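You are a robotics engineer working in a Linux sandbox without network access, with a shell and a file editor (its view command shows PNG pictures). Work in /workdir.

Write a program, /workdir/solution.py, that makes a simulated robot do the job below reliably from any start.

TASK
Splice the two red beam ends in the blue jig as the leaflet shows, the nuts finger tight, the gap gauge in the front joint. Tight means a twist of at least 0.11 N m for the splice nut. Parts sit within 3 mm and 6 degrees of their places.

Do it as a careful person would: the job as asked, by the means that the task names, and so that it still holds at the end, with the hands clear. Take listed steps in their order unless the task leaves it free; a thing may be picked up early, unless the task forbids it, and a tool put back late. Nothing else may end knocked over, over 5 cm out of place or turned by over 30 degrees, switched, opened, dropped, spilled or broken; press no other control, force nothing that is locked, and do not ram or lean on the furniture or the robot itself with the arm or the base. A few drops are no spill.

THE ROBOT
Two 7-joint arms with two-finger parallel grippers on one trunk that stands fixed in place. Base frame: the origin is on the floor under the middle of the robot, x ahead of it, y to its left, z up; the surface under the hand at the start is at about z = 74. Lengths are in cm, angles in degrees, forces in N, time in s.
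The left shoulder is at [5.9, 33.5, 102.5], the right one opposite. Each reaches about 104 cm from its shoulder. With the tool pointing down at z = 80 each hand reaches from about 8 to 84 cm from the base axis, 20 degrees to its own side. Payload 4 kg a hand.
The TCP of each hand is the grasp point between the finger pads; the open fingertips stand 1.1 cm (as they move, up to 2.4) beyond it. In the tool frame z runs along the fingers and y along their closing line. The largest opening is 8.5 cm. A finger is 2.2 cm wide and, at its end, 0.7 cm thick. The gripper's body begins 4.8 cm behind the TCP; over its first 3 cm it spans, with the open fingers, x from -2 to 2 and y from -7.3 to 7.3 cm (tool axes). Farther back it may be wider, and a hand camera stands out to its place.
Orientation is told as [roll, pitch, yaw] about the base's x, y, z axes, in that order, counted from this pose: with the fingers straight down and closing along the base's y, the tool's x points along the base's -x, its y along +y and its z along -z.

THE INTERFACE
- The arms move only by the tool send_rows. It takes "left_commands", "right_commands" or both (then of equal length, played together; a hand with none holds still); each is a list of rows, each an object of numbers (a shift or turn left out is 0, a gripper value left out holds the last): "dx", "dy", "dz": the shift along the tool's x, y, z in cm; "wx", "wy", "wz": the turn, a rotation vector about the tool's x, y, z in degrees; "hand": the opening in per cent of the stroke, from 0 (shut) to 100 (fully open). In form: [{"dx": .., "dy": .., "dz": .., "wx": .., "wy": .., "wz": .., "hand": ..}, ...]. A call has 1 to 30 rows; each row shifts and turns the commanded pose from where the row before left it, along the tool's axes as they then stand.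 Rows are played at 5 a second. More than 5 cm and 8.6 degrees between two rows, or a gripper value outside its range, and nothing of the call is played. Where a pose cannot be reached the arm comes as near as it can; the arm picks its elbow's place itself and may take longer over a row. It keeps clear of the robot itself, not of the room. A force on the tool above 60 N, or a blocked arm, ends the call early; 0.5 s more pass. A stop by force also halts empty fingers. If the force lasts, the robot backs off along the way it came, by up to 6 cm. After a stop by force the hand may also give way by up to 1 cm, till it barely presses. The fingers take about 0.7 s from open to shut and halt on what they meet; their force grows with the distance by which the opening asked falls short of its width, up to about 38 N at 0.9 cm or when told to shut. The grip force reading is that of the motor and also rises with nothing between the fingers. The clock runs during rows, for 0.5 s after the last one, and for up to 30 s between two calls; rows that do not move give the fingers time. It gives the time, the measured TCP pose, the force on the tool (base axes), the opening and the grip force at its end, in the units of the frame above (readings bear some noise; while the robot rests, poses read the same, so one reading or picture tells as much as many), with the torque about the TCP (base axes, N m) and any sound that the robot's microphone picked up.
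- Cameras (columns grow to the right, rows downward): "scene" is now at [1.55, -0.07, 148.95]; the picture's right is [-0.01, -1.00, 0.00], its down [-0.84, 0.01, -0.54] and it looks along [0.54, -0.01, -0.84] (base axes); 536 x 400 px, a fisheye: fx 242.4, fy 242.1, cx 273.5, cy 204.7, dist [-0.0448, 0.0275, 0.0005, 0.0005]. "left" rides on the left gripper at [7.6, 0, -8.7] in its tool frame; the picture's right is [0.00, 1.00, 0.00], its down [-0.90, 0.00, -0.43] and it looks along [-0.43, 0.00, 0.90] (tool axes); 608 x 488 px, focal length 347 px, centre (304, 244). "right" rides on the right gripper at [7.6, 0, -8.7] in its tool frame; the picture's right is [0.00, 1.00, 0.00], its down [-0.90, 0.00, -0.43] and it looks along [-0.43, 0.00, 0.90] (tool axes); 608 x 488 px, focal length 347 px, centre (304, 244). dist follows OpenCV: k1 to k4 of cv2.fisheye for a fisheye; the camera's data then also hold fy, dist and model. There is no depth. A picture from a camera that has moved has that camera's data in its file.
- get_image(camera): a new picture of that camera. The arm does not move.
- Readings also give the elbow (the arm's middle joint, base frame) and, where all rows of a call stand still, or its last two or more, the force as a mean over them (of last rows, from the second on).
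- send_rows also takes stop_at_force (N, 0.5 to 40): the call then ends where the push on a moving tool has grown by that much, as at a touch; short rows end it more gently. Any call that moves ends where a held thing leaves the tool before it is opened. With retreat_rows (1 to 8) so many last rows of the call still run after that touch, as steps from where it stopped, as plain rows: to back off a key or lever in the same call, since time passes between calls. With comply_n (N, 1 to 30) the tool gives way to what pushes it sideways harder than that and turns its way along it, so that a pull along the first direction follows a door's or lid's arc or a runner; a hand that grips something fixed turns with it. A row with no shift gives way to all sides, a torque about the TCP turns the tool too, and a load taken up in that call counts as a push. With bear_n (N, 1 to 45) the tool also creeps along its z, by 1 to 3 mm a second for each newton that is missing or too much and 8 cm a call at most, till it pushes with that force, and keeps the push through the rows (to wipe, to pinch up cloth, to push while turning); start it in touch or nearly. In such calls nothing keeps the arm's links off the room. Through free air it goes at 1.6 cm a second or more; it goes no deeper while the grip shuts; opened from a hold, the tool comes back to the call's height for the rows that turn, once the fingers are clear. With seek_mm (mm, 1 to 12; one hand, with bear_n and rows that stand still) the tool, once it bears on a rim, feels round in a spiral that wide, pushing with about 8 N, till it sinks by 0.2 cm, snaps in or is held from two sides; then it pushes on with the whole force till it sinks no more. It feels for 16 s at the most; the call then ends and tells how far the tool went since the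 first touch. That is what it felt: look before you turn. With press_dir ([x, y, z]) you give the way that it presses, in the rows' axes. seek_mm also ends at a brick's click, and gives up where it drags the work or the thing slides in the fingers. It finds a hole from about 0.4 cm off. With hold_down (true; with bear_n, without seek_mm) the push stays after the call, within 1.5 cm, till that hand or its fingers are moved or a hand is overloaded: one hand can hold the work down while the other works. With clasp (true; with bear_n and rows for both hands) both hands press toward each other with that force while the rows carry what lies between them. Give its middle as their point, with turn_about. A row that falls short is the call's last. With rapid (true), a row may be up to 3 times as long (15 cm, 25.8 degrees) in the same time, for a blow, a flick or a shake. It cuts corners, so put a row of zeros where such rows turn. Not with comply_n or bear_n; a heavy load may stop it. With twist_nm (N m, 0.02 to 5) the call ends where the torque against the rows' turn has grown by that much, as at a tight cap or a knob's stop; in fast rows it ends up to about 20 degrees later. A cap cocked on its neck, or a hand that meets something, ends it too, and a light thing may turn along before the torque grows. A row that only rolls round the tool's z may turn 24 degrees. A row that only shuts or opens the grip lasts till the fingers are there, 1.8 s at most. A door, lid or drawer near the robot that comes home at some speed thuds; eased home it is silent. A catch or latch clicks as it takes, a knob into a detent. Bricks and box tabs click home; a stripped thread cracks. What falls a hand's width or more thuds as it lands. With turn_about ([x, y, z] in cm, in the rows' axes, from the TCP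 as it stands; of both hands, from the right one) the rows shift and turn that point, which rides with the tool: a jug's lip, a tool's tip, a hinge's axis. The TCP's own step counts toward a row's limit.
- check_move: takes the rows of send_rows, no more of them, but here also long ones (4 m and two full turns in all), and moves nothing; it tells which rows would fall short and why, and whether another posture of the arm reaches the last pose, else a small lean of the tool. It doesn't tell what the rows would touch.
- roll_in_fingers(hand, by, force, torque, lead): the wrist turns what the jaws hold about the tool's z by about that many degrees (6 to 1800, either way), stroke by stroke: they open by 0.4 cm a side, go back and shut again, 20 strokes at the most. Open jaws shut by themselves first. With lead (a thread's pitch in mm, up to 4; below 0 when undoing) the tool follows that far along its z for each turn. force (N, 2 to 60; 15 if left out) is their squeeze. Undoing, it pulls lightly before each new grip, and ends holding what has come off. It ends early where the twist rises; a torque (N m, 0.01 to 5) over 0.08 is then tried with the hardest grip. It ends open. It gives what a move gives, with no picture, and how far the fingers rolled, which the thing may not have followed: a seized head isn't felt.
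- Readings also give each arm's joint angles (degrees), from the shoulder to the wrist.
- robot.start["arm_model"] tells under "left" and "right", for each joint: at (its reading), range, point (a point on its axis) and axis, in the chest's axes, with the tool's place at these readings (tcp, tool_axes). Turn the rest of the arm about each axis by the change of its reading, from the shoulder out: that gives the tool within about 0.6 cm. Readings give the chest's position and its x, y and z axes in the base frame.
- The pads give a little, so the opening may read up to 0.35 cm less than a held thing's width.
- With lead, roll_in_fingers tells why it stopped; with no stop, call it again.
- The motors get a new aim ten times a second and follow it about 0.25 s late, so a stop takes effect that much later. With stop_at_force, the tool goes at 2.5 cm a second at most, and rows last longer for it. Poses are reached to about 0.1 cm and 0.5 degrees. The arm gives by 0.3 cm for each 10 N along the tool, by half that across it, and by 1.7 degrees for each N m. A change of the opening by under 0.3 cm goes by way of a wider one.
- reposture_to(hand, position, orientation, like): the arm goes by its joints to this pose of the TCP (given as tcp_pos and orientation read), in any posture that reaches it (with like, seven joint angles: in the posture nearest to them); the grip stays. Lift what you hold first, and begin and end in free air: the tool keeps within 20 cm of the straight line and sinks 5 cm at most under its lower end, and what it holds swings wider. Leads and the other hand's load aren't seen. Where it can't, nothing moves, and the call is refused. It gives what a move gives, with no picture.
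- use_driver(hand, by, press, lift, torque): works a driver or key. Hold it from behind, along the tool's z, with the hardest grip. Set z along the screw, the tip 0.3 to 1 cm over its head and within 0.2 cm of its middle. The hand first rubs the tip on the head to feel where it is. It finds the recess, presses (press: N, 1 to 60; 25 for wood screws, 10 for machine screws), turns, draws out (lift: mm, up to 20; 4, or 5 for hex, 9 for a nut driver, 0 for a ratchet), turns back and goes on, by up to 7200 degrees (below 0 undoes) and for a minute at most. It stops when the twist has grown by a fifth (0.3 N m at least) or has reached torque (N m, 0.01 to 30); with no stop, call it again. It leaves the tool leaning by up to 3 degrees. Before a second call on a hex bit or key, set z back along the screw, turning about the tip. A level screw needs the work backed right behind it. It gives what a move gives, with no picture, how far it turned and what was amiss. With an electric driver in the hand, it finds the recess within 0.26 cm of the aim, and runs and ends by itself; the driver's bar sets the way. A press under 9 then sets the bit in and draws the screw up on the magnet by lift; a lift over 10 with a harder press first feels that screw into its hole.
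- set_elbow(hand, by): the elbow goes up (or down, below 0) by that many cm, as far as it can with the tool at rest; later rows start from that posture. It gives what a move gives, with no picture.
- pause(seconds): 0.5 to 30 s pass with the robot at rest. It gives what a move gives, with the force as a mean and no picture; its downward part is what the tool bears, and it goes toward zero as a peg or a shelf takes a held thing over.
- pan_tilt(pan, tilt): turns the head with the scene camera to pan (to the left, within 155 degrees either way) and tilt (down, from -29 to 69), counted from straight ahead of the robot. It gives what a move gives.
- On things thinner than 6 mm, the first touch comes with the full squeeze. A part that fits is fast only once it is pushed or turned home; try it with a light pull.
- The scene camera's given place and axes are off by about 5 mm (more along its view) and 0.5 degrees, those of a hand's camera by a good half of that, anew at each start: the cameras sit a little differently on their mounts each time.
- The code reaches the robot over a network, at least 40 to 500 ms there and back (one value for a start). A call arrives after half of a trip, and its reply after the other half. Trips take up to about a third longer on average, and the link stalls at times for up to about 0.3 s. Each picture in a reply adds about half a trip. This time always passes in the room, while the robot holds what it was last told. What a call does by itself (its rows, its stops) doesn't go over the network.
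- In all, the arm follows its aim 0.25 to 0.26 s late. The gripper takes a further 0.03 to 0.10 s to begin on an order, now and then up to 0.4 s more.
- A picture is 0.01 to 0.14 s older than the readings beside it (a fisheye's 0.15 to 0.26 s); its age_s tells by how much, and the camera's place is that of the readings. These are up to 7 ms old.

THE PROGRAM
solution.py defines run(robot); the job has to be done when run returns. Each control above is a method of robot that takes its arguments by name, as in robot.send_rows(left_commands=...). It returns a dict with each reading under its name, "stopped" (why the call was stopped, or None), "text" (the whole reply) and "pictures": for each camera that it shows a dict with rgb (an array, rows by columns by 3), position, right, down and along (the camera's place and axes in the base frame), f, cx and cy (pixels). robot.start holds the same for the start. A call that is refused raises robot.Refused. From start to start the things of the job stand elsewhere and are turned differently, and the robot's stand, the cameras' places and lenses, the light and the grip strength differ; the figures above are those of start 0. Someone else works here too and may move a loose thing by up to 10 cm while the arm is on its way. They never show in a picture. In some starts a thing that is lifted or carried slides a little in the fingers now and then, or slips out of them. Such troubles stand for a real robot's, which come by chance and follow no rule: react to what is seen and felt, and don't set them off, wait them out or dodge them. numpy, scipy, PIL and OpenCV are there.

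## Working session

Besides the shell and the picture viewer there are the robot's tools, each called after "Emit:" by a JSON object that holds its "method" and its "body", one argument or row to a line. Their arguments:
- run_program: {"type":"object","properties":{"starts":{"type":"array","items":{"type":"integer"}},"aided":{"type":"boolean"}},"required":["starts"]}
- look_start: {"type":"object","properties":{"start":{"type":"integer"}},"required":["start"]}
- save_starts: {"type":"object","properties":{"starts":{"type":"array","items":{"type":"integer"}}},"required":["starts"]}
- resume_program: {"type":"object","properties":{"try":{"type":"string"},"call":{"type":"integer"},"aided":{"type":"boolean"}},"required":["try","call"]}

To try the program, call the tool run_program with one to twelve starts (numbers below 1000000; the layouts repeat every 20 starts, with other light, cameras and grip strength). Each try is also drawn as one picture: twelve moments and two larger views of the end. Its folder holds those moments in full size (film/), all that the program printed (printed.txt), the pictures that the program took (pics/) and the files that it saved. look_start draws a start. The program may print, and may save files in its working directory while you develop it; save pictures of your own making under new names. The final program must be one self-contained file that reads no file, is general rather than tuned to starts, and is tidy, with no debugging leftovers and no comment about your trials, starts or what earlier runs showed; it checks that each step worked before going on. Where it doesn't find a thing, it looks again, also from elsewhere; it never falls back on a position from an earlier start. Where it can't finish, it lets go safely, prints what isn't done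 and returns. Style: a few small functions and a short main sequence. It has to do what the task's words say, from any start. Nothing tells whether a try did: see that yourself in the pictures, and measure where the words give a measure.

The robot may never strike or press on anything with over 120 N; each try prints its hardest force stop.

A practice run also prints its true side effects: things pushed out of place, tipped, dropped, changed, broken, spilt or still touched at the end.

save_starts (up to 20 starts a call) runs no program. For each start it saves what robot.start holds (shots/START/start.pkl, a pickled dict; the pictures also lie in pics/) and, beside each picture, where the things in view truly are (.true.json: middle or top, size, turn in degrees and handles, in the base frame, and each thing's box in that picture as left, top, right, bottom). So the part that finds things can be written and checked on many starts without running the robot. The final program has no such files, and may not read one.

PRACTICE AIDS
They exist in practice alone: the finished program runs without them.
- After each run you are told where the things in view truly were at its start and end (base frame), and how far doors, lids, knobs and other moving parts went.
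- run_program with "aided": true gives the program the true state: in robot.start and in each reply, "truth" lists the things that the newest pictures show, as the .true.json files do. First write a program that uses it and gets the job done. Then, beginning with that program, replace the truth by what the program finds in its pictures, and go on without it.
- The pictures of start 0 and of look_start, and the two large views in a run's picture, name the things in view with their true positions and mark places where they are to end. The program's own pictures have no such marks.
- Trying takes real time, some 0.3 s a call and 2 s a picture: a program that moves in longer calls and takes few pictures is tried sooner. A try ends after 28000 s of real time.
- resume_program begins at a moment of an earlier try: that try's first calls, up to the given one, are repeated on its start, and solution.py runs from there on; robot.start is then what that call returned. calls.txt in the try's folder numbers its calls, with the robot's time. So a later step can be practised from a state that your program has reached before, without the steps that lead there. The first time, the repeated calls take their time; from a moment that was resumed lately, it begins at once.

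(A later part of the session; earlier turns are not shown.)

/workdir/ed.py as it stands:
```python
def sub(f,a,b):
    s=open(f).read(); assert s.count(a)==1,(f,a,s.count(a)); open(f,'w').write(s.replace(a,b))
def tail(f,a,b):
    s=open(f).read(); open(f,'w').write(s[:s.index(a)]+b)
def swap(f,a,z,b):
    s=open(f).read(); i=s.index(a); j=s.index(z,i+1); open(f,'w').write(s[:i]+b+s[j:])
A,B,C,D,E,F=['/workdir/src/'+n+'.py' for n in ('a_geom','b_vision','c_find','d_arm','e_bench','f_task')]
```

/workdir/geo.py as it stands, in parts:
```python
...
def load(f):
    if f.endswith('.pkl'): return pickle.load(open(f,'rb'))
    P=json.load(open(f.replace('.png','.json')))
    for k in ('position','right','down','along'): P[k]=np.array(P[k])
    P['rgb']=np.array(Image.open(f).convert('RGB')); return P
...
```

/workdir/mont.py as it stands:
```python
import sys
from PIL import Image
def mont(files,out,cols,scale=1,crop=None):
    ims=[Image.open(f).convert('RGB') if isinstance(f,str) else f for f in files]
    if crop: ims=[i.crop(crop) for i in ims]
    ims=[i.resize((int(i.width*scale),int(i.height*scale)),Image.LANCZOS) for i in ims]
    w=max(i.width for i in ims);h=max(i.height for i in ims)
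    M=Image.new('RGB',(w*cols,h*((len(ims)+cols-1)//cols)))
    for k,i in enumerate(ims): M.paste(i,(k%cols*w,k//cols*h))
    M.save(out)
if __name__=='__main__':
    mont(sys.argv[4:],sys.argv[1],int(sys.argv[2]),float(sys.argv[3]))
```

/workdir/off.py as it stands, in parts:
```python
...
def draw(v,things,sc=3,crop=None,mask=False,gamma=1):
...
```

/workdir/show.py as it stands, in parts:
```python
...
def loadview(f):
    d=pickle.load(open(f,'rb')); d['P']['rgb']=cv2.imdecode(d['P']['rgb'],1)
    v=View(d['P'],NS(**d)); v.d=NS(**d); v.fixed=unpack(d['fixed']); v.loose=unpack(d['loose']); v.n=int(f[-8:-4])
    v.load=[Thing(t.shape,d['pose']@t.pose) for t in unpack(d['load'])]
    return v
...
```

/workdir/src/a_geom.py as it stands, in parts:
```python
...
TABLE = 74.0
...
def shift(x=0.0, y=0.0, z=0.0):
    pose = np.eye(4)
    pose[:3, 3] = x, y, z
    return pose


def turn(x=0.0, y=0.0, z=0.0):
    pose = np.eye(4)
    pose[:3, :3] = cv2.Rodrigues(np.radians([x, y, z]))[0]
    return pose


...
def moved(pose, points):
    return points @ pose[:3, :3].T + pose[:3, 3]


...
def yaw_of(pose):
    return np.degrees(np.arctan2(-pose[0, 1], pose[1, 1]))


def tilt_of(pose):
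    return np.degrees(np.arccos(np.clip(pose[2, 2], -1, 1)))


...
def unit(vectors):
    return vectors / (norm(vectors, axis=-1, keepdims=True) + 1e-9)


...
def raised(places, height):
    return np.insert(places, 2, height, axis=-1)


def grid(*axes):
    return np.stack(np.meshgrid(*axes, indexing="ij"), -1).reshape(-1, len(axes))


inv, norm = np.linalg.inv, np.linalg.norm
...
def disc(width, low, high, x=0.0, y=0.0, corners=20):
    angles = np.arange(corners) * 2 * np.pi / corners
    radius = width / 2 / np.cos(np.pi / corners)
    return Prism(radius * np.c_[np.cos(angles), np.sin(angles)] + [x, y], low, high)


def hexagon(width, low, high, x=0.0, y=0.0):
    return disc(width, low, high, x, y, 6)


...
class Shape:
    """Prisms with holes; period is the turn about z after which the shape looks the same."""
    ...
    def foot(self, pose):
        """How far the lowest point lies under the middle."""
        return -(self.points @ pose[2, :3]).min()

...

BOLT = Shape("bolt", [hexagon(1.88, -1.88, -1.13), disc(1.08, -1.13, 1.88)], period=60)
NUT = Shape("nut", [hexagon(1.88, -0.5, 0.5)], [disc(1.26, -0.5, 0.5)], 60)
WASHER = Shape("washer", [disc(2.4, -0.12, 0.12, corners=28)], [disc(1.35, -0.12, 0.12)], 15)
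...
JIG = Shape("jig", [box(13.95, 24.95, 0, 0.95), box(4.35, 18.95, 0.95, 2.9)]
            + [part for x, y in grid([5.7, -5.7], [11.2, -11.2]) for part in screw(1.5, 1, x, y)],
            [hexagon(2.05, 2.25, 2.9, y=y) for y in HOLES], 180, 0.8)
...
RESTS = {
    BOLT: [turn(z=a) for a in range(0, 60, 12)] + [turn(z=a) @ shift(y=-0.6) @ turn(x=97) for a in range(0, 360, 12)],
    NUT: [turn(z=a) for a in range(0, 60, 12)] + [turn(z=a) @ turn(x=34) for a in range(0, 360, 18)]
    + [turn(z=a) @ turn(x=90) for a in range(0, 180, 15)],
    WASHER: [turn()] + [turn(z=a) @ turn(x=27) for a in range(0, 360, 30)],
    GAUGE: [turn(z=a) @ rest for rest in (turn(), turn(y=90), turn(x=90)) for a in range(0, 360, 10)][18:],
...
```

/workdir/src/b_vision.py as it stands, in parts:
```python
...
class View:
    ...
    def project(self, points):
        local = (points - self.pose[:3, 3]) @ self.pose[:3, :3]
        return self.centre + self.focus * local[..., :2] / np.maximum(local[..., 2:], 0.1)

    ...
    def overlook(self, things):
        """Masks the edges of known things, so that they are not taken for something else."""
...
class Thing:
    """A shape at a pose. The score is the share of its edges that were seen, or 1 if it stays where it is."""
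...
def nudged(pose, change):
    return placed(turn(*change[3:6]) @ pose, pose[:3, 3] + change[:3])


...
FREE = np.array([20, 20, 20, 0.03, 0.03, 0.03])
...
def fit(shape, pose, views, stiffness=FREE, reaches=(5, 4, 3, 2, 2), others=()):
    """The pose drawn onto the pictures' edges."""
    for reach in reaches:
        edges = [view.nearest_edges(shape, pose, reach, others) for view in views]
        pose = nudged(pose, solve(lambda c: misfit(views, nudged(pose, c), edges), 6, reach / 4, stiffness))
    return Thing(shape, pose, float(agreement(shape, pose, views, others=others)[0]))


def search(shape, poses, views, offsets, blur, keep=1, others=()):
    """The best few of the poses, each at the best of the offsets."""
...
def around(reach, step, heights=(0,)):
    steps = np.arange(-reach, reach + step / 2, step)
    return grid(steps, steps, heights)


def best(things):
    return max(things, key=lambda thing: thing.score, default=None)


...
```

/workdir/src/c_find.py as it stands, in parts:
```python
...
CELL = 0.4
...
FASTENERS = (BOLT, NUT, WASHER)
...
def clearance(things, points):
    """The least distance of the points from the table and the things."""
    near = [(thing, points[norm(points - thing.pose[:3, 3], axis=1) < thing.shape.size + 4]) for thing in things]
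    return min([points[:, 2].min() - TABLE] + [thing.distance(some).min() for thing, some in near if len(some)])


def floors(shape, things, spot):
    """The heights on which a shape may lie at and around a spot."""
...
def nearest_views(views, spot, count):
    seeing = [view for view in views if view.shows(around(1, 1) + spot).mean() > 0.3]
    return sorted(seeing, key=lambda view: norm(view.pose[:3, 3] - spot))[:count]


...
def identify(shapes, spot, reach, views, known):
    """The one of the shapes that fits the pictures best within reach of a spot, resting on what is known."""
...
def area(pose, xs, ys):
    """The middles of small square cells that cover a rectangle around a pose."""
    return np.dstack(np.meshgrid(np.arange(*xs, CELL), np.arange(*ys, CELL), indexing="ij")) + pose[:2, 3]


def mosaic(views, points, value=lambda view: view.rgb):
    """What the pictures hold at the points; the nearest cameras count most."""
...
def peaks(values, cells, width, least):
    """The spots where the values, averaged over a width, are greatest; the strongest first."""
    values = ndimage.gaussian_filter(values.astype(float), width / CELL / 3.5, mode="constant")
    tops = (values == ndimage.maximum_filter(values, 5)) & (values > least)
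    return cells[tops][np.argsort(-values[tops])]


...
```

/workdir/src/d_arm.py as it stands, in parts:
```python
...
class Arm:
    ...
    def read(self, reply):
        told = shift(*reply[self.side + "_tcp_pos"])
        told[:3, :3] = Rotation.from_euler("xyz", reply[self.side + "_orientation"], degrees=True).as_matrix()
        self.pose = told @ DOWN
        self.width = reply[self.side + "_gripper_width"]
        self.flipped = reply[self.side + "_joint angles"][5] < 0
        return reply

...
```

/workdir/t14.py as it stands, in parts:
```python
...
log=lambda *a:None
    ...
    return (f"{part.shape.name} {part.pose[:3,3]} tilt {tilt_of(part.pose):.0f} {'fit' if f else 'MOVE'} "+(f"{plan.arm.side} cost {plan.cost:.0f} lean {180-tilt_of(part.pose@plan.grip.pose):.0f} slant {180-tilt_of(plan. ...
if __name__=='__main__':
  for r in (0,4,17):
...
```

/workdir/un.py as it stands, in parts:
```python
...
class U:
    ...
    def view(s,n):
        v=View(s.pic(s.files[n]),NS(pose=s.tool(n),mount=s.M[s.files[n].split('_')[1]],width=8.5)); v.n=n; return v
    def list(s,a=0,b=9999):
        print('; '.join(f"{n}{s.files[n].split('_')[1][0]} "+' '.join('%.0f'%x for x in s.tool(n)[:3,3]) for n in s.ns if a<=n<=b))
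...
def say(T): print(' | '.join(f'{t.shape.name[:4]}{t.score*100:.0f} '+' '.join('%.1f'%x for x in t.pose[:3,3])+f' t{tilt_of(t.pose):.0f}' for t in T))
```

View /workdir/tmp/a.png

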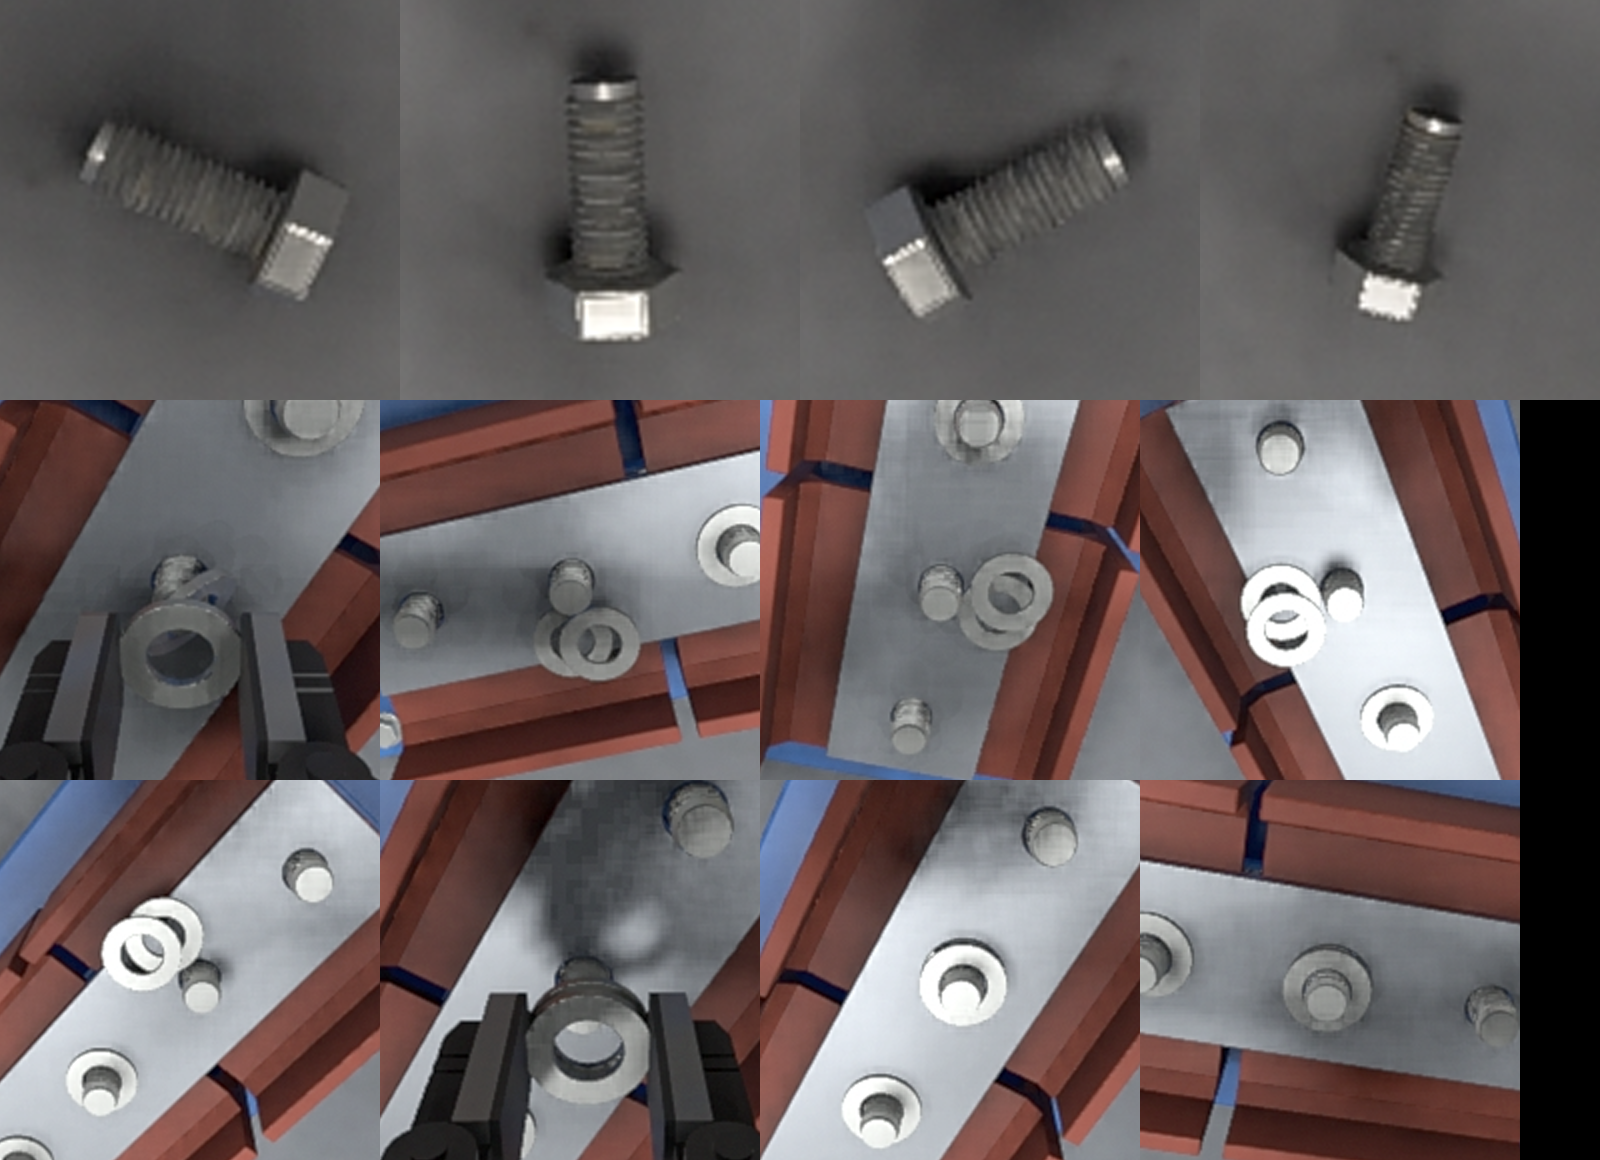

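```bash
cd /workdir && export OMP_NUM_THREADS=1 OPENBLAS_NUM_THREADS=1; cat > t25.py <<'E'
import glob,re,numpy as np
tot=0;sl=0
for f in sorted(glob.glob('runs/01[3-9]*/log.txt')):
    L=open(f).read().split('FOUND ')[1:]; out=[]
    other=sum('slipped' in b and 'INJECT' not in b for b in L if not b.startswith('washer'))
    slides=0
    for b in L:
        m=re.search(r'truth-believed \[([^\]]*)\].*\n.*in hand',b)
        if m and not b.startswith('washer') and abs(np.array(m[1].split(),float)).max()>.25: slides+=1
        if not b.startswith('washer') or 'INJECT' in b or 'gripped' not in b: continue
        z=b.split(']')[0].split()[-1]; g=re.search(r'\[(\d+) \d+s\] gripped (\S+)',b); t=re.search(r'\[(\d+) \d+s\] TROUBLE the (\w+ \w+)',b); h=re.search(r'truth-believed \[([^\]]*)\].*tilt (\d+)\n.*in hand (\S+)',b)
        tot+=1; sl+=bool(t and 'slip' in t[2])
        out.append(f"{z[:4]}:{g[2]}"+(f"/{h[1].split()[2]},{h[2]}" if h else '')+(f" **{t[2].split()[1][:4]}+{int(t[1])-int(g[1])}" if t else ''))
    if out: print(f[5:-8].replace('start',''),f'o{other}s{slides}',' | '.join(out).replace('0.','.'))
print(tot,sl)
E
python t25.py
```

```text
015_20 o0s2 74.9:2.39/.03,0 | 74.9:2.28/.06,0 | 75.7:2.40/.05,0 | 75.7:2.35/.05,0
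015_21 o0s0 75.7:2.39/.07,1 | 74.9:2.41/.02,0 **slip+8 | 74.9:2.34 **slip+2 | 75.5:2.39/.04,2 | 74.1:2.34/-.03,1 | 78.6:2.43/-.04,179 | 74.1:2.40 **slip+1 | 74.1:2.39/-.02,180
015_23 o0s1 74.9:2.42/-.03,1 | 74.9:2.38/.04,1 | 75.5:2.40/-.08,2 | 74.1:2.40/-.01,1 | 75.7:2.39/.,0
015_24 o0s0 75.7:2.34/.04,2 | 75.7:2.41/.02,1 | 75.7:2.40/-.01,1 | 74.9:2.26/.01,0
015_27 o0s0 74.9:2.29/.,0 | 74.9:2.39/-.04,1 **slip+6 | 75.7:2.41/-.01,1 | 75.7:2.38/-.06,0
015_32 o1s1 75.7:2.32/.04,1 | 74.1:2.31 **slip+1 | 75.7:2.43/.05,1 | 74.1:2.27/-.04,0 | 74.9:2.34/.1,0 | 74.1:2.41/-.04,1 | 75.7:2.40/.01,1
015_33 o0s0 75.7:2.41/.02,1 | 75.7:2.41/-.03,1 | 74.9:2.27/.07,1 | 74.9:2.40/-.01,0
015_34 o0s0 75.7:2.40/.05,2 | 74.9:2.37 **slip+1 | 74.9:2.36 **slip+2 | 74.9:2.28/-.05,0 | 74.9:2.41/.04,0 **slip+7 | 74.9:2.37/.05,0
015_37 o0s1 75.7:2.40/.03,0 | 75.7:2.39/.1,2 | 74.9:1.96 **miss+0 | 75.4:2.39/-.02,1 | 74.1:2.39/.03,0 | 74.9:2.00 **miss+0 | 74.9:2.34/.01,0
015_39 o0s1 75.7:2.41/.07,1 | 75.7:2.40/-.06,1 | 74.9:2.26/.01,0 | 75.7:2.39/-.03,1
019_22 o0s0 75.7:2.35/-.01,0 | 74.1:2.41/-.03,1 | 75.7:2.36/.02,1 | 75.7:2.40/-.03,2 | 75.7:2.34/-.01,0
019_25 o0s0 74.9:2.36 **slip+1 | 75.7:2.39/-.,0 | 74.9:2.26/-.02,0 | 75.7:2.40/.03,1 | 75.7:2.42/.07,1
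019_26 o0s0 75.7:2.41/.07,1 | 75.7:2.41/-.02,0 | 74.9:2.28/.05,0 | 75.7:2.40/.04,1
019_29 o0s0 75.7:2.36/-.04,1 | 75.7:2.36/.07,1 | 74.9:2.26/.04,0 | 75.7:2.40/.02,1
019_30 o0s0 74.9:1.92 **miss+0 | 74.9:2.26/-.01,1 | 75.7:2.39/.07,2 | 74.9:2.05 **miss+0 | 74.9:2.39/-.01,0 **slip+10 | 74.9:2.37 **slip+1 | 74.9:2.37/.02,1
019_31 o1s2 74.9:2.37/-.01,0 | 74.1:2.28/.05,0 | 74.9:2.35/-.,0 | 74.1:2.35/-.01,0 | 75.7:2.41/-.04,1 | 75.7:2.37/-.03,1 **does+20
019_35 o1s0 74.9:2.38 **slip+2 | 78.5:2.30/.01,179 | 74.1:2.39/.04,180 | 75.7:2.41/.06,1 | 74.9:2.28/-.04,0 | 75.7:2.27/.03,1 | 74.1:2.33 **slip+1 | 74.1:2.27/-.02,0
019_38 o0s1 75.7:2.38/.02,1 | 75.7:2.36/.03,0 | 75.7:2.31 **slip+1 | 75.4:2.40/-.,1 | 74.1:2.39/.03,0 | 75.7:2.38/.03,1
019_48 o0s1 74.9:2.40/-.01,1 | 74.9:2.39/-.03,1 **slip+10 | 75.7:2.35/-.01,0 | 75.7:2.38/-.,1
019_5 o0s1 74.9:2.34 **slip+2 | 74.1:2.31/-.04,0 | 75.7:2.39/.03,2 | 75.7:2.34/.07,1 | 75.7:2.36/.09,1
019_53 o0s0 74.9:2.32/.03,0 **slip+8 | 75.7:2.41/.,1 | 74.9:2.29/.06,1 | 75.7:2.36/.01,1
111 17
```

```bash
cd /workdir && cat > t26.py <<'E'
import glob,re,numpy as np
rows=[]
for f in sorted(glob.glob('runs/01[3-9]*/log.txt')):
    for b in open(f).read().split('FOUND ')[1:]:
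        if not b.startswith('washer') or 'INJECT' in b or 'gripped' not in b: continue
        z=float(b.split(']')[0].split()[-1])
        if z>75: continue
        g=re.search(r'gripped (\S+) \[([^\]]*)\]',b); t=re.search(r'TROUBLE the \w+ (\w+)',b); d=re.search(r'down \[([^\]]*)\]',b); h=re.search(r'in hand (\S+)',b)
        o=re.search(r', (\S+)\)\n',b)
        rows.append((float(g[1]),f"{z:.1f} d{float(d[1].split()[2]):.2f} F{float(g[2].split(',')[2]):.0f} w{h[1] if h else '-'} {t[1][:4].upper() if t else ''}"))
print(' | '.join(f'{a} {b}' for a,b in sorted(rows)).replace('0.','.'))
E
python t26.py; sed -n 1,200p x4.py | head -60
```

```text
_run2=run
def run(robot):
    _run2(robot)
    r=robot.roll_in_fingers(hand='right',by=30,force=15,torque=.16,lead=1.75); print([k for k in r if 'left' not in k and 'right' not in k], r.get('fingers rolled'))
    r=robot.roll_in_fingers(hand='right',by=-30,force=15,lead=-1.75); print(r.get('fingers rolled'),r['stopped'])
    G.b.arms[1].read(r); withdraw(G.b)Traceback (most recent call last):
  File "/workdir/t26.py", line 10, in <module>
    rows.append((float(g[1]),f"{z:.1f} d{float(d[1].split()[2]):.2f} F{float(g[2].split(',')[2]):.0f} w{h[1] if h else '-'} {t[1][:4].upper() if t else ''}"))
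                                                                             ~~~~~~~~~~~~~~~^^^
IndexError: list index out of range
```

```bash
cd /workdir && sed -i "s/g\[2\].split(',')\[2\]/g[2].replace(',',' ').split()[2]/" t26.py; python t26.py
```

```text
1.92 74.9 d-.13 F1 w- MISS | 1.96 74.9 d.22 F1 w- MISS | 2.0 74.9 d.21 F1 w- MISS | 2.05 74.9 d-.12 F9 w- MISS | 2.26 74.9 d-.13 F1 w2.26  | 2.26 74.9 d-.14 F3 w2.26  | 2.26 74.9 d-.14 F3 w2.26  | 2.26 74.9 d-.14 F3 w2.26  | 2.26 74.9 d-.14 F4 w2.26  | 2.27 74.1 d-.13 F3 w2.27  | 2.27 74.1 d-.14 F3 w2.27  | 2.27 74.9 d-.13 F2 w2.27  | 2.28 74.1 d-.13 F3 w2.28  | 2.28 74.9 d-.12 F2 w2.28  | 2.28 74.9 d-.14 F2 w2.28  | 2.28 74.9 d-.14 F3 w2.28  | 2.28 74.9 d-.14 F3 w2.28  | 2.29 74.9 d-.11 F2 w2.29  | 2.29 74.9 d-.13 F3 w2.29  | 2.31 74.1 d-.10 F4 w- SLIP | 2.31 74.1 d-.14 F2 w2.31  | 2.32 74.9 d-.12 F3 w2.32 SLIP | 2.33 74.1 d-.15 F3 w- SLIP | 2.34 74.1 d-.15 F2 w2.34  | 2.34 74.9 d-.13 F2 w- SLIP | 2.34 74.9 d-.13 F3 w- SLIP | 2.34 74.9 d-.13 F3 w2.34  | 2.34 74.9 d-.14 F3 w2.34  | 2.35 74.1 d-.15 F2 w2.35  | 2.35 74.9 d-.13 F6 w2.35  | 2.36 74.9 d-.12 F2 w- SLIP | 2.36 74.9 d-.12 F3 w- SLIP | 2.37 74.9 d-.12 F2 w- SLIP | 2.37 74.9 d-.13 F2 w2.37  | 2.37 74.9 d-.13 F3 w2.37  | 2.37 74.9 d-.14 F2 w2.37  | 2.37 74.9 d-.14 F3 w- SLIP | 2.38 74.9 d-.12 F5 w- SLIP | 2.38 74.9 d-.14 F2 w2.38  | 2.39 74.1 d-.12 F7 w2.39  | 2.39 74.1 d-.14 F2 w2.39  | 2.39 74.1 d-.15 F2 w2.39  | 2.39 74.1 d-.15 F2 w2.39  | 2.39 74.9 d-.11 F2 w2.39 SLIP | 2.39 74.9 d-.12 F3 w2.39  | 2.39 74.9 d-.15 F3 w2.39 SLIP | 2.39 74.9 d-.15 F8 w2.37 SLIP | 2.4 74.1 d-.14 F3 w- SLIP | 2.4 74.1 d-.14 F3 w2.40  | 2.4 74.9 d-.12 F3 w2.40  | 2.4 74.9 d-.15 F3 w2.40  | 2.41 74.1 d-.12 F3 w2.41  | 2.41 74.1 d-.14 F3 w2.41  | 2.41 74.9 d-.14 F2 w2.41 SLIP |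 2.41 74.9 d-.15 F2 w2.39 SLIP | 2.42 74.9 d-.14 F2 w2.42 
```

```bash
cd /workdir && export OMP_NUM_THREADS=1 OPENBLAS_NUM_THREADS=1; cat > t27.py <<'E'
from off import *
import re
rows=[]
for f in sorted(glob.glob('runs/0[012]*/log.txt')):
    for b in open(f).read().split('FOUND ')[1:]:
        if not b.startswith('washer') or 'gripped' not in b or 'MOVE' in b or 'last look' not in b: continue
        p=np.array(b.split(']')[0].split('[')[1].split(),float)
        g=re.search(r'gripped (\S+)',b); t=re.search(r'TROUBLE the \w+ (slip)',b); n=re.search(r'\[(\d+) \d+s\] last look',b)
        try: d=pickle.load(open(f[:-7]+'v%04d.pkl'%int(n[1]),'rb'))
        except Exception: continue
        T=[T for T in d['truth'] if 'washer' in T['name'] and norm(T['centre']-p)<.5]
        if T and float(g[1])>2.1: rows.append((T[0]['yaw']-yaw_of(d['pose']),float(g[1]),p[2],-1 if 'INJECT' in b else bool(t),int(f[5:8])))
R=np.array(rows); print(len(R))
for per in (60,45,36,30,22.5,18,15): print(per, round(abs(((R[:,1]-R[:,1].mean())*np.exp(2j*np.pi*R[:,0]/per)).mean())/R[:,1].std(),2),end='; ')
per=45; print()
for a in np.arange(0,per,3):
    s=(R[:,0]%per>=a)&(R[:,0]%per<a+3); fl=s&(abs(R[:,2]-75.7)>.1)&(R[:,3]>=0)
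    print(a,'flat',np.sort(R[fl,1]),'slips',int(R[fl,3].sum()),'ped',R[s&(abs(R[:,2]-75.7)<.1),1].mean().round(2))
E
python t27.py 2>/dev/null
```

```text
141
60 0.33; 45 0.11; 36 0.59; 30 0.12; 22.5 0.18; 18 0.16; 15 0.09; 
0 flat [2.27 2.28 2.41 2.42 2.42] slips 0 ped 2.4
3 flat [2.26 2.26 2.3  2.34 2.43] slips 2 ped 2.38
6 flat [2.26 2.29 2.31 2.35 2.35 2.39 2.39] slips 2 ped 2.37
9 flat [2.26 2.37 2.39] slips 1 ped nan
12 flat [2.28 2.28 2.32] slips 0 ped nan
15 flat [2.27 2.28 2.29 2.34 2.37 2.37 2.39] slips 0 ped nan
18 flat [2.35 2.38 2.39 2.41] slips 0 ped 2.31
21 flat [2.31 2.38 2.39 2.4  2.4  2.41] slips 3 ped nan
24 flat [2.27 2.32 2.35 2.36 2.38 2.39 2.39 2.4 ] slips 2 ped nan
27 flat [2.38 2.39 2.41] slips 2 ped nan
30 flat [2.25 2.33 2.36 2.43] slips 2 ped nan
33 flat [2.37 2.39] slips 1 ped nan
36 flat [2.37] slips 0 ped 2.36
39 flat [2.26 2.28 2.28 2.29] slips 0 ped 2.38
42 flat [2.28 2.28 2.28 2.33 2.34 2.36 2.4 ] slips 1 ped 2.4
```

```bash
cd /workdir && export OMP_NUM_THREADS=1 OPENBLAS_NUM_THREADS=1; sed -i 's/^per=45/per=36/' t27.py; python t27.py 2>/dev/null | tail -12
```

```text
0 flat [2.26 2.27 2.28] slips 0 ped nan
3 flat [2.26 2.28 2.33 2.34] slips 2 ped nan
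6 flat [2.27 2.31 2.32 2.33 2.34 2.34 2.37] slips 2 ped nan
9 flat [2.37 2.38] slips 1 ped 2.36
12 flat [2.4 2.4] slips 0 ped 2.38
15 flat [2.38 2.39 2.39 2.39 2.39 2.39 2.4 ] slips 1 ped 2.4
18 flat [2.38 2.39 2.39 2.39 2.41 2.41 2.41 2.42 2.42] slips 2 ped 2.4
21 flat [2.36 2.38 2.39 2.41 2.43 2.43] slips 5 ped 2.38
24 flat [2.35 2.35 2.35 2.36 2.36 2.37 2.37 2.39 2.4 ] slips 3 ped 2.37
27 flat [2.35 2.37] slips 0 ped nan
30 flat [2.25 2.26 2.26 2.28 2.28 2.28 2.29 2.3  2.31 2.32] slips 0 ped nan
33 flat [2.26 2.27 2.28 2.28 2.28 2.28 2.29 2.29] slips 0 ped nan
```

```bash
cd /workdir && export OMP_NUM_THREADS=1 OPENBLAS_NUM_THREADS=1; python - <<'E'
from un import *
u=U('023_73'); u.list(341,460); K=[Thing(JIG,u.jig)]
for ns in ((271,274,277),(290,293,312,318)):
    V=[u.view(n).overlook(K) for n in ns]; cells=area(shift(36.4,14.1),(-8,12),(-12,12))
    c=mosaic(V,raised(cells,TABLE+1.3),clutter)[...,0]; sm=ndimage.gaussian_filter(c,1.6/CELL/3.5)
    near=norm(cells-[36.4,14.1],axis=2)<3; print('max',sm[near].max(),cells[near][sm[near].argmax()])
    for least in (.09,.06,.04): print(least,len(peaks(c,cells,1.6,least)))
    for s in peaks(c,cells,1.6,.04):
        if norm(s-[36.4,14.1])<3:
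            spot=np.r_[s,75.5]; print(s); say([t for sh in FASTENERS if (t:=identify([sh],spot,1.4,nearest_views(V,spot,3),K))])
E
```

```text
346l 36 14 86; 349l 36 14 86; 352l 36 14 86; 355l 38 11 90; 358l 38 24 90; 361l 38 37 90; 365l 38 50 90; 368l 57 50 90; 371l 57 37 90; 374l 57 24 90; 377l 57 11 90; 382r 38 -1 90; 385r 38 -14 90; 389r 38 -27 90; 392r 38 -40 90; 395r 57 -40 90; 398r 57 -27 90; 401r 57 -14 90; 404r 57 -1 90; 410l 36 14 86; 413l 36 14 86; 416l 36 14 86; 419l 63 -5 86; 422l 62 -4 86; 425l 63 -5 86; 429l 38 11 90; 432l 38 24 90; 435l 38 37 90; 438l 38 50 90; 441l 57 50 90; 444l 57 37 90; 447l 57 24 90; 450l 57 11 90; 456r 38 -1 90; 459r 38 -14 90
max 0.3105822249904833 [36.4 14.5]
0.09 10
0.06 11
0.04 17
[36.4 14.5]
nut31 36.6 15.8 74.9 t79 | wash18 36.5 14.9 74.7 t33
[36.  12.9]
bolt15 36.1 13.4 74.7 t95 | nut21 36.4 14.3 75.0 t87 | wash16 36.0 12.9 74.6 t24
max 0.2637503400066334 [36.8 14.9]
0.09 11
0.06 13
0.04 17
[36.8 14.9]
bolt31 36.4 14.1 74.7 t97 | nut27 36.4 14.6 74.9 t82 | wash16 36.5 15.4 74.1 t0
[36.  12.5]
nut17 36.3 13.2 74.9 t89 | wash14 35.9 13.1 74.1 t0
```

```bash
cd /workdir && export OMP_NUM_THREADS=1 OPENBLAS_NUM_THREADS=1; python - <<'E'
from ed import *
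sub(A,'''BOLT = Shape("bolt",''','''class Threaded(Shape):
    """A shape with a shank along z that, seen from the side, shows the lines of its thread."""

    def seen_from(self, eye):
        points, directions = super().seen_from(eye)
        facing = unit(eye * [1, 1, 0])
        if facing @ unit(eye) < 0.75:
            return points, directions
        lines = 0.55 * facing + grid([0], [0], np.arange(-0.7, 1.6, 0.11))
        return np.vstack([points, lines]), np.vstack([directions, unit(np.cross([0, 0, 1], lines))])


BOLT = Threaded("bolt",''')
E
cat > t28.py <<'E'
from un import *
new=Threaded.seen_from
def trial(tag,V,c,K):
    for v in V: v.overlook(K)
    cells=area(shift(*c),(-6,6),(-6,6)); P=[s for s in peaks(mosaic(V,raised(cells,TABLE+1.3),clutter)[...,0],cells,1.6,.09) if norm(s-c[:2])<2.5]
    out=tag
    for f in (Shape.seen_from,new):
        Threaded.seen_from=f; out+=' ||'
        for s in P[:1]:
            t=identify([BOLT],np.r_[s,75.5],1.4,V,K); out+=f' {t.score*100:.0f} e{norm(t.pose[:3,3]-c):.2f} t{tilt_of(t.pose):.0f}' if t else ' None'
    t=P and identify([NUT],np.r_[P[0],75.5],1.4,V,K)
    print(out,'nut',t and round(t.score*100),flush=True)
if sys.argv[1]=='0':
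    u=U('023_73')
    for ns in ((271,274,277),(346,349,352),(410,413,416),(290,293,318),(355,358,382)): trial(f'73 {ns[0]}',[u.view(n) for n in ns],np.array([36.4,14.1,74.8]),[Thing(JIG,u.jig)])
    trial('73 239',[u.view(n) for n in (239,242,245)],np.array([60.7,1.1,74.8]),[Thing(JIG,u.jig)])
else:
  import re
  for f in sorted(glob.glob('runs/01[5-9]*/log.txt')+glob.glob('runs/020*/log.txt')):
    for m in list(re.finditer(r'\[(\d+) \d+s\] FOUND bolt \[([^\]]*)\] \S+ (\d\d+)\.',open(f).read()))[:1]:
        V=[loadview(g) for g in [g for g in sorted(glob.glob(f[:-7]+'v*.pkl')) if int(g[-8:-4])<=int(m[1])][-3:]]; p=np.array(m[2].split(),float)
        T=[T for T in V[-1].d.truth if 'bolt' in T['name'] and norm(T['centre']-p)<1]
        if T: trial(f[5:-8]+f" t{T[0]['tilt']}",V,np.array(T[0]['centre']),V[-1].fixed)
E
(python t28.py 0 > tmp/o0 2>&1 &  python t28.py 1 > tmp/o1 2>&1; wait); cat tmp/o0 tmp/o1
```

```text
73 271 || None || 17 e0.76 t95 nut 31
73 346 || 24 e0.36 t104 || 17 e0.79 t95 nut 34
73 410 || 16 e0.75 t97 || 19 e0.77 t95 nut 27
73 290 || 31 e0.07 t97 || 24 e0.07 t97 nut 27
73 355 || 47 e0.05 t96 || 31 e0.07 t96 nut 35
73 239 || 42 e0.08 t97 || 33 e0.08 t97 nut 25
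015_start23 t97 || 36 e0.07 t97 || 25 e0.07 t97 nut 22
015_start24 t97 || 39 e0.06 t96 || 28 e0.06 t96 nut 29
015_start28 t97 || 30 e0.14 t97 || 27 e0.05 t96 nut 28
015_start33 t97 || 43 e0.05 t97 || 32 e0.05 t97 nut 27
015_start37 t97 || 38 e0.06 t96 || 29 e0.06 t96 nut 22
016_start28 t97 || 38 e0.07 t96 || 27 e0.07 t96 nut 27
019_start35 t97 || 35 e0.10 t97 || 32 e0.10 t97 nut 35
019_start48 t97 || 36 e0.05 t96 || 25 e0.05 t96 nut 28
019_start53 t97 || 42 e0.03 t97 || 35 e0.03 t97 nut 31
020_start25 t103 || 46 e0.08 t103 || 33 e0.08 t103 nut 31
020_start27 t89 || 55 e0.10 t90 || 43 e0.10 t90 nut 21
```

```bash
cd /workdir && export OMP_NUM_THREADS=1 OPENBLAS_NUM_THREADS=1; python - <<'E'
from ed import *
swap(A,'class Threaded','NUT = Shape','BOLT = Shape("bolt", [hexagon(1.88, -1.88, -1.13), disc(1.08, -1.13, 1.88)], period=60)\n')
E
cat > t29.py <<'E'
from un import *
import re
u=U('023_73'); D=[]
for ns in ((271,274,277),(346,349,352),(410,413,416),(290,293,318),(355,358,382)): D.append((f'73 {ns[0]}',[u.view(n) for n in ns],np.array([36.4,14.1,74.8]),[Thing(JIG,u.jig)]))
D.append(('73 239',[u.view(n) for n in (239,242,245)],np.array([60.7,1.1,74.8]),[Thing(JIG,u.jig)]))
for f in sorted(glob.glob('runs/01[5-9]*/log.txt')+glob.glob('runs/020*/log.txt')):
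    for m in list(re.finditer(r'\[(\d+) \d+s\] FOUND bolt \[([^\]]*)\] \S+ (\d\d+)\.',open(f).read()))[:2]:
        V=[loadview(g) for g in [g for g in sorted(glob.glob(f[:-7]+'v*.pkl')) if int(g[-8:-4])<=int(m[1])][-3:]]; p=np.array(m[2].split(),float)
        T=[T for T in V[-1].d.truth if 'bolt' in T['name'] and norm(T['centre']-p)<1]
        if T: D.append((f[5:-8].replace('start','')+f" t{T[0]['tilt']}",V,np.array(T[0]['centre']),V[-1].fixed))
if __name__=='__main__':
  ims=[]
  for tag,V,c,K in (D[0],D[8]):
    t=identify([BOLT],np.r_[c[:2],75.5],1.4,V,K); print(tag); say([t])
    for v in V[:2]:
        x,y=v.project(c); r=48; B=(int(x-r)*4,int(y-r)*4,int(x+r)*4,int(y+r)*4)
        ims.append(draw(v,[t],4,gamma=.8).crop(B))
        L=v.lines; hsv=np.dstack([(np.degrees(np.arctan2(L[...,1],L[...,0]))%360/2),np.full(L.shape[:2],255),np.clip(norm(L,axis=2)*300,0,255)]).astype('uint8')
        v.rgb=cv2.cvtColor(hsv,cv2.COLOR_HSV2RGB); ims.append(draw(v,[],4).crop(B))
  mont(ims,'tmp/a.png',4)
E
python t29.py
```

```text
73 271
bolt35 36.3 14.1 74.7 t95
015_24 t97
bolt39 38.6 -16.7 74.8 t96
```

View /workdir/tmp/a.png

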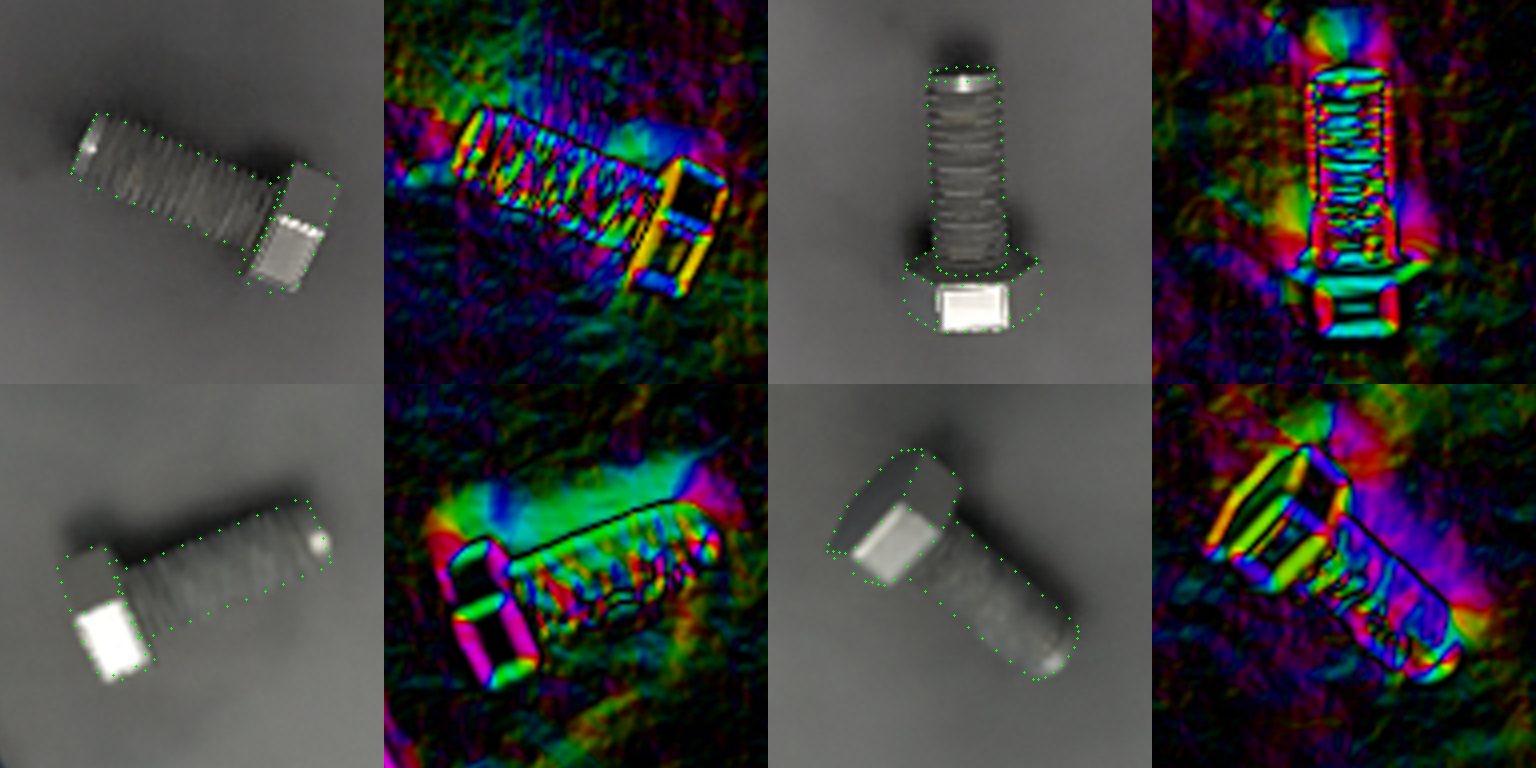

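```bash
cd /workdir && export OMP_NUM_THREADS=1 OPENBLAS_NUM_THREADS=1; cat > t30.py <<'E'
from t29 import *
def variant(shape,spot,views,known,step,blur,keep,fine,reaches):
    poses = [shift(spot[0], spot[1], TABLE + shape.foot(rest)) @ rest for rest in RESTS[shape]]
    out=[]
    for pose in search(shape, poses, views, around(1.4, step, floors(shape, known, spot) - TABLE), blur, keep):
        if fine: pose=search(shape,[nudged(pose,[0,0,0,0,0,a]) for a in (-8,-4,0,4,8)],views,around(.3,.06),.6)[0]
        out+=[fit(shape,pose,views,FREE,r) for r in reaches]
    return best(t for t in out if abs(clearance(known, moved(t.pose, shape.points))) < 0.28)
L,S=(5,4,3,2,2),(2,2,2)
for tag,V,c,K in D[int(sys.argv[1])::2]:
    for v in V: v.overlook(K)
    cells=area(shift(*c),(-6,6),(-6,6)); P=[s for s in peaks(mosaic(V,raised(cells,TABLE+1.3),clutter)[...,0],cells,1.6,.09) if norm(s-c[:2])<2.5]
    out=f'{tag:12}'
    for a in ((.2,1.3,3,0,[L]),(.2,1.3,3,0,[L,S]),(.2,1.3,3,1,[L]),(.2,1.3,3,1,[L,S]),(.2,1.3,6,1,[S])):
        out+=' |'
        for j in (0,.1):
            t=variant(BOLT,np.r_[P[0]+j,75.5],V,K,*a); out+=f" {t.score*100:.0f}{'!' if norm(t.pose[:3,3]-c)>.2 else ' '}" if t else ' -- '
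    t=variant(NUT,np.r_[P[0],75.5],V,K,.2,1.3,3,1,[L,S]); print(out,'nut',t and round(t.score*100),flush=True)
E
(python t30.py 0 > tmp/o0 2>&1 &  python t30.py 1 > tmp/o1 2>&1; wait); cat tmp/o0 tmp/o1 | sort
```

```text
015_23 t97   | 34  15! | 34  15! | 35  14! | 35  14! | 34  14! nut 24
015_23 t97   | 36  36  | 36  36  | 36  36  | 36  36  | 36  36  nut 23
015_24 t97   | 39  39  | 39  39  | 39  39  | 39  39  | 39  39  nut 29
015_28 t97   | 30  37  | 30  37  | 37  37  | 37  37  | 37  37  nut 29
015_28 t97   | 41  41  | 41  41  | 41  41  | 41  41  | 41  41  nut 26
015_33 t97   | 39  39  | 39  39  | 39  39  | 39  39  | 39  39  nut 29
015_33 t97   | 43  43  | 43  43  | 43  43  | 43  43  | 43  43  nut 26
015_37 t97   | 38  38  | 38  38  | 38  38  | 38  38  | 38  38  nut 26
016_28 t97   | 38  38  | 38  38  | 38  38  | 38  38  | 38  38  nut 27
016_28 t97   | 42  42  | 42  42  | 42  42  | 42  42  | 42  42  nut 27
019_35 t97   | 35  35  | 35  35  | 35  35  | 35  35  | 35  35  nut 28
019_35 t97   | 42  42  | 42  42  | 42  42  | 42  42  | 42  42  nut 33
019_48 t97   | 36  36  | 36  36  | 36  36  | 36  36  | 36  36  nut 25
019_48 t97   | 36  36  | 37  36  | 36  36  | 36  36  | 36  36  nut 28
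019_53 t97   | 27! 28  | 27! 28  | 37  38  | 37  38  | 36  34  nut 36
019_53 t97   | 42  43  | 43  43  | 43  42  | 43  42  | 43  42  nut 24
020_25 t103  | 46  46  | 46  46  | 46  46  | 46  46  | 46  46  nut 31
020_27 t84   | 35! 36! | 35! 36! | 33! 30! | 33! 30! | 29! 29! nut 23
020_27 t89   | 55  55  | 55  55  | 55  55  | 55  55  | 54  52  nut 28
73 239       | 42  42  | 42  42  | 42  42  | 42  42  | 42  42  nut 29
73 271       | --  17! | 8! 17! | 17! 16! | 17! 17! | 16! 17! nut 31
73 290       | 31  30  | 31  31  | 31  30  | 31  31  | 31  31  nut 27
73 346       | 24! 17! | 24! 17! | 36  16! | 36  16! | 34  16! nut 27
73 355       | 47  46  | 47  47  | 47  47  | 47  47  | 47  47  nut 35
73 410       | 16! 17! | 16! 17! | 17! 17! | 17! 17! | 32  17! nut 27
```

```bash
cd /workdir && export OMP_NUM_THREADS=1 OPENBLAS_NUM_THREADS=1; python - <<'E'
s=open('t30.py').read()
s=s.replace('keep,fine,reaches):','keep,fine,reaches,ang=12):\n    RESTS[BOLT]=[turn(z=a) @ shift(y=-0.6) @ turn(x=97) for a in range(0, 360, ang)]')
s=s.replace('((.2,1.3,3,0,[L]),(.2,1.3,3,0,[L,S]),(.2,1.3,3,1,[L]),(.2,1.3,3,1,[L,S]),(.2,1.3,6,1,[S]))','((.2,2,3,1,[L]),(.12,1.3,3,0,[L]),(.12,1.3,3,1,[L]),(.2,1.3,3,1,[L],6),(.14,1.3,3,1,[L],8),(.1,1,3,0,[L],6))').replace('(0,.1)','(0,.05,.1)')
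open('t30.py','w').write(s)
E
time (python t30.py 0 > tmp/o0 2>&1 &  python t30.py 1 > tmp/o1 2>&1; wait); cat tmp/o0 tmp/o1 | sort | grep '!\|--'
```

```text
015_23 t97   | 34  34  14! | 35  34  34  | 34  34  35  | 35  34  14! | 35  35  35  | 34  34  34  nut 24
019_53 t97   | 37  26! 36  | 28! 24! 25! | 38  26! 26! | 37  26! 36  | 36  36  17! | 26! 26! 27! nut 36
020_27 t84   | 41! 41! 15! | 35! 35! 35! | 33! 31! 30! | 33! 47! 35! | 41! 28! 34! | 41! 36! 32! nut 23
73 271       | 17! 17! 16! | 16! 24! 16! | 17! 35  17! | 35  21! 35  | 24! 17! 35  | 35  24! 35  nut 31
73 346       | 36  16! 16! | 24! 17! 17! | 36  16! 16! | 15! 16! 15! | 15! 16! 36  | 36  36  36  nut 27
73 410       | 38  17! 17! | 22! 39  17! | 39  38  17! | 17! 18! 17! | 31! 36  38  | 39  37  39  nut 27
real	0m50.568s
user	1m31.301s
sys	0m2.249s
```

```bash
cd /workdir && export OMP_NUM_THREADS=1 OPENBLAS_NUM_THREADS=1; python - <<'E'
s=open('t30.py').read()
s=s.replace('around(.3,.06),.6)','around(fine,.08),.6)')
s=s.replace('((.2,2,3,1,[L]),(.12,1.3,3,0,[L]),(.12,1.3,3,1,[L]),(.2,1.3,3,1,[L],6),(.14,1.3,3,1,[L],8),(.1,1,3,0,[L],6))','((.2,1.3,3,1.04,[L]),(.2,1.3,5,1.04,[L,S]),(.1,.6,3,0,[L,S],6),(.1,.6,3,.16,[L],6),(.14,.6,6,.16,[L],8))')
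s=s.replace("out+=' |'","out+=' |'; t0=time.time()").replace("else ' -- '\n","else ' -- '\n        if tag=='73 271': out+='%.1fs'%((time.time()-t0)/3)\n")
open('t30.py','w').write(s)
E
(python t30.py 0 > tmp/o0 2>&1 &  python t30.py 1 > tmp/o1 2>&1; wait); cat tmp/o0 tmp/o1 | sort | grep '!\|--\|73 271'
```

```text
019_53 t97   | 36  36  16! | 36  36  25! | 26! 37  27! | 26! 36  26! | 39  37  39  nut 34
020_27 t84   | 33! 31! 34! | 33! 31! 34! | 41! 41! 32! | 41! 41! 34! | 33! 34! 34! nut 20
73 271       | 35  35  35 0.2s | 35! 35  35 0.2s | 35  35  35 0.3s | 35  35  35 0.3s | 35  35  35 0.2s nut 31
```

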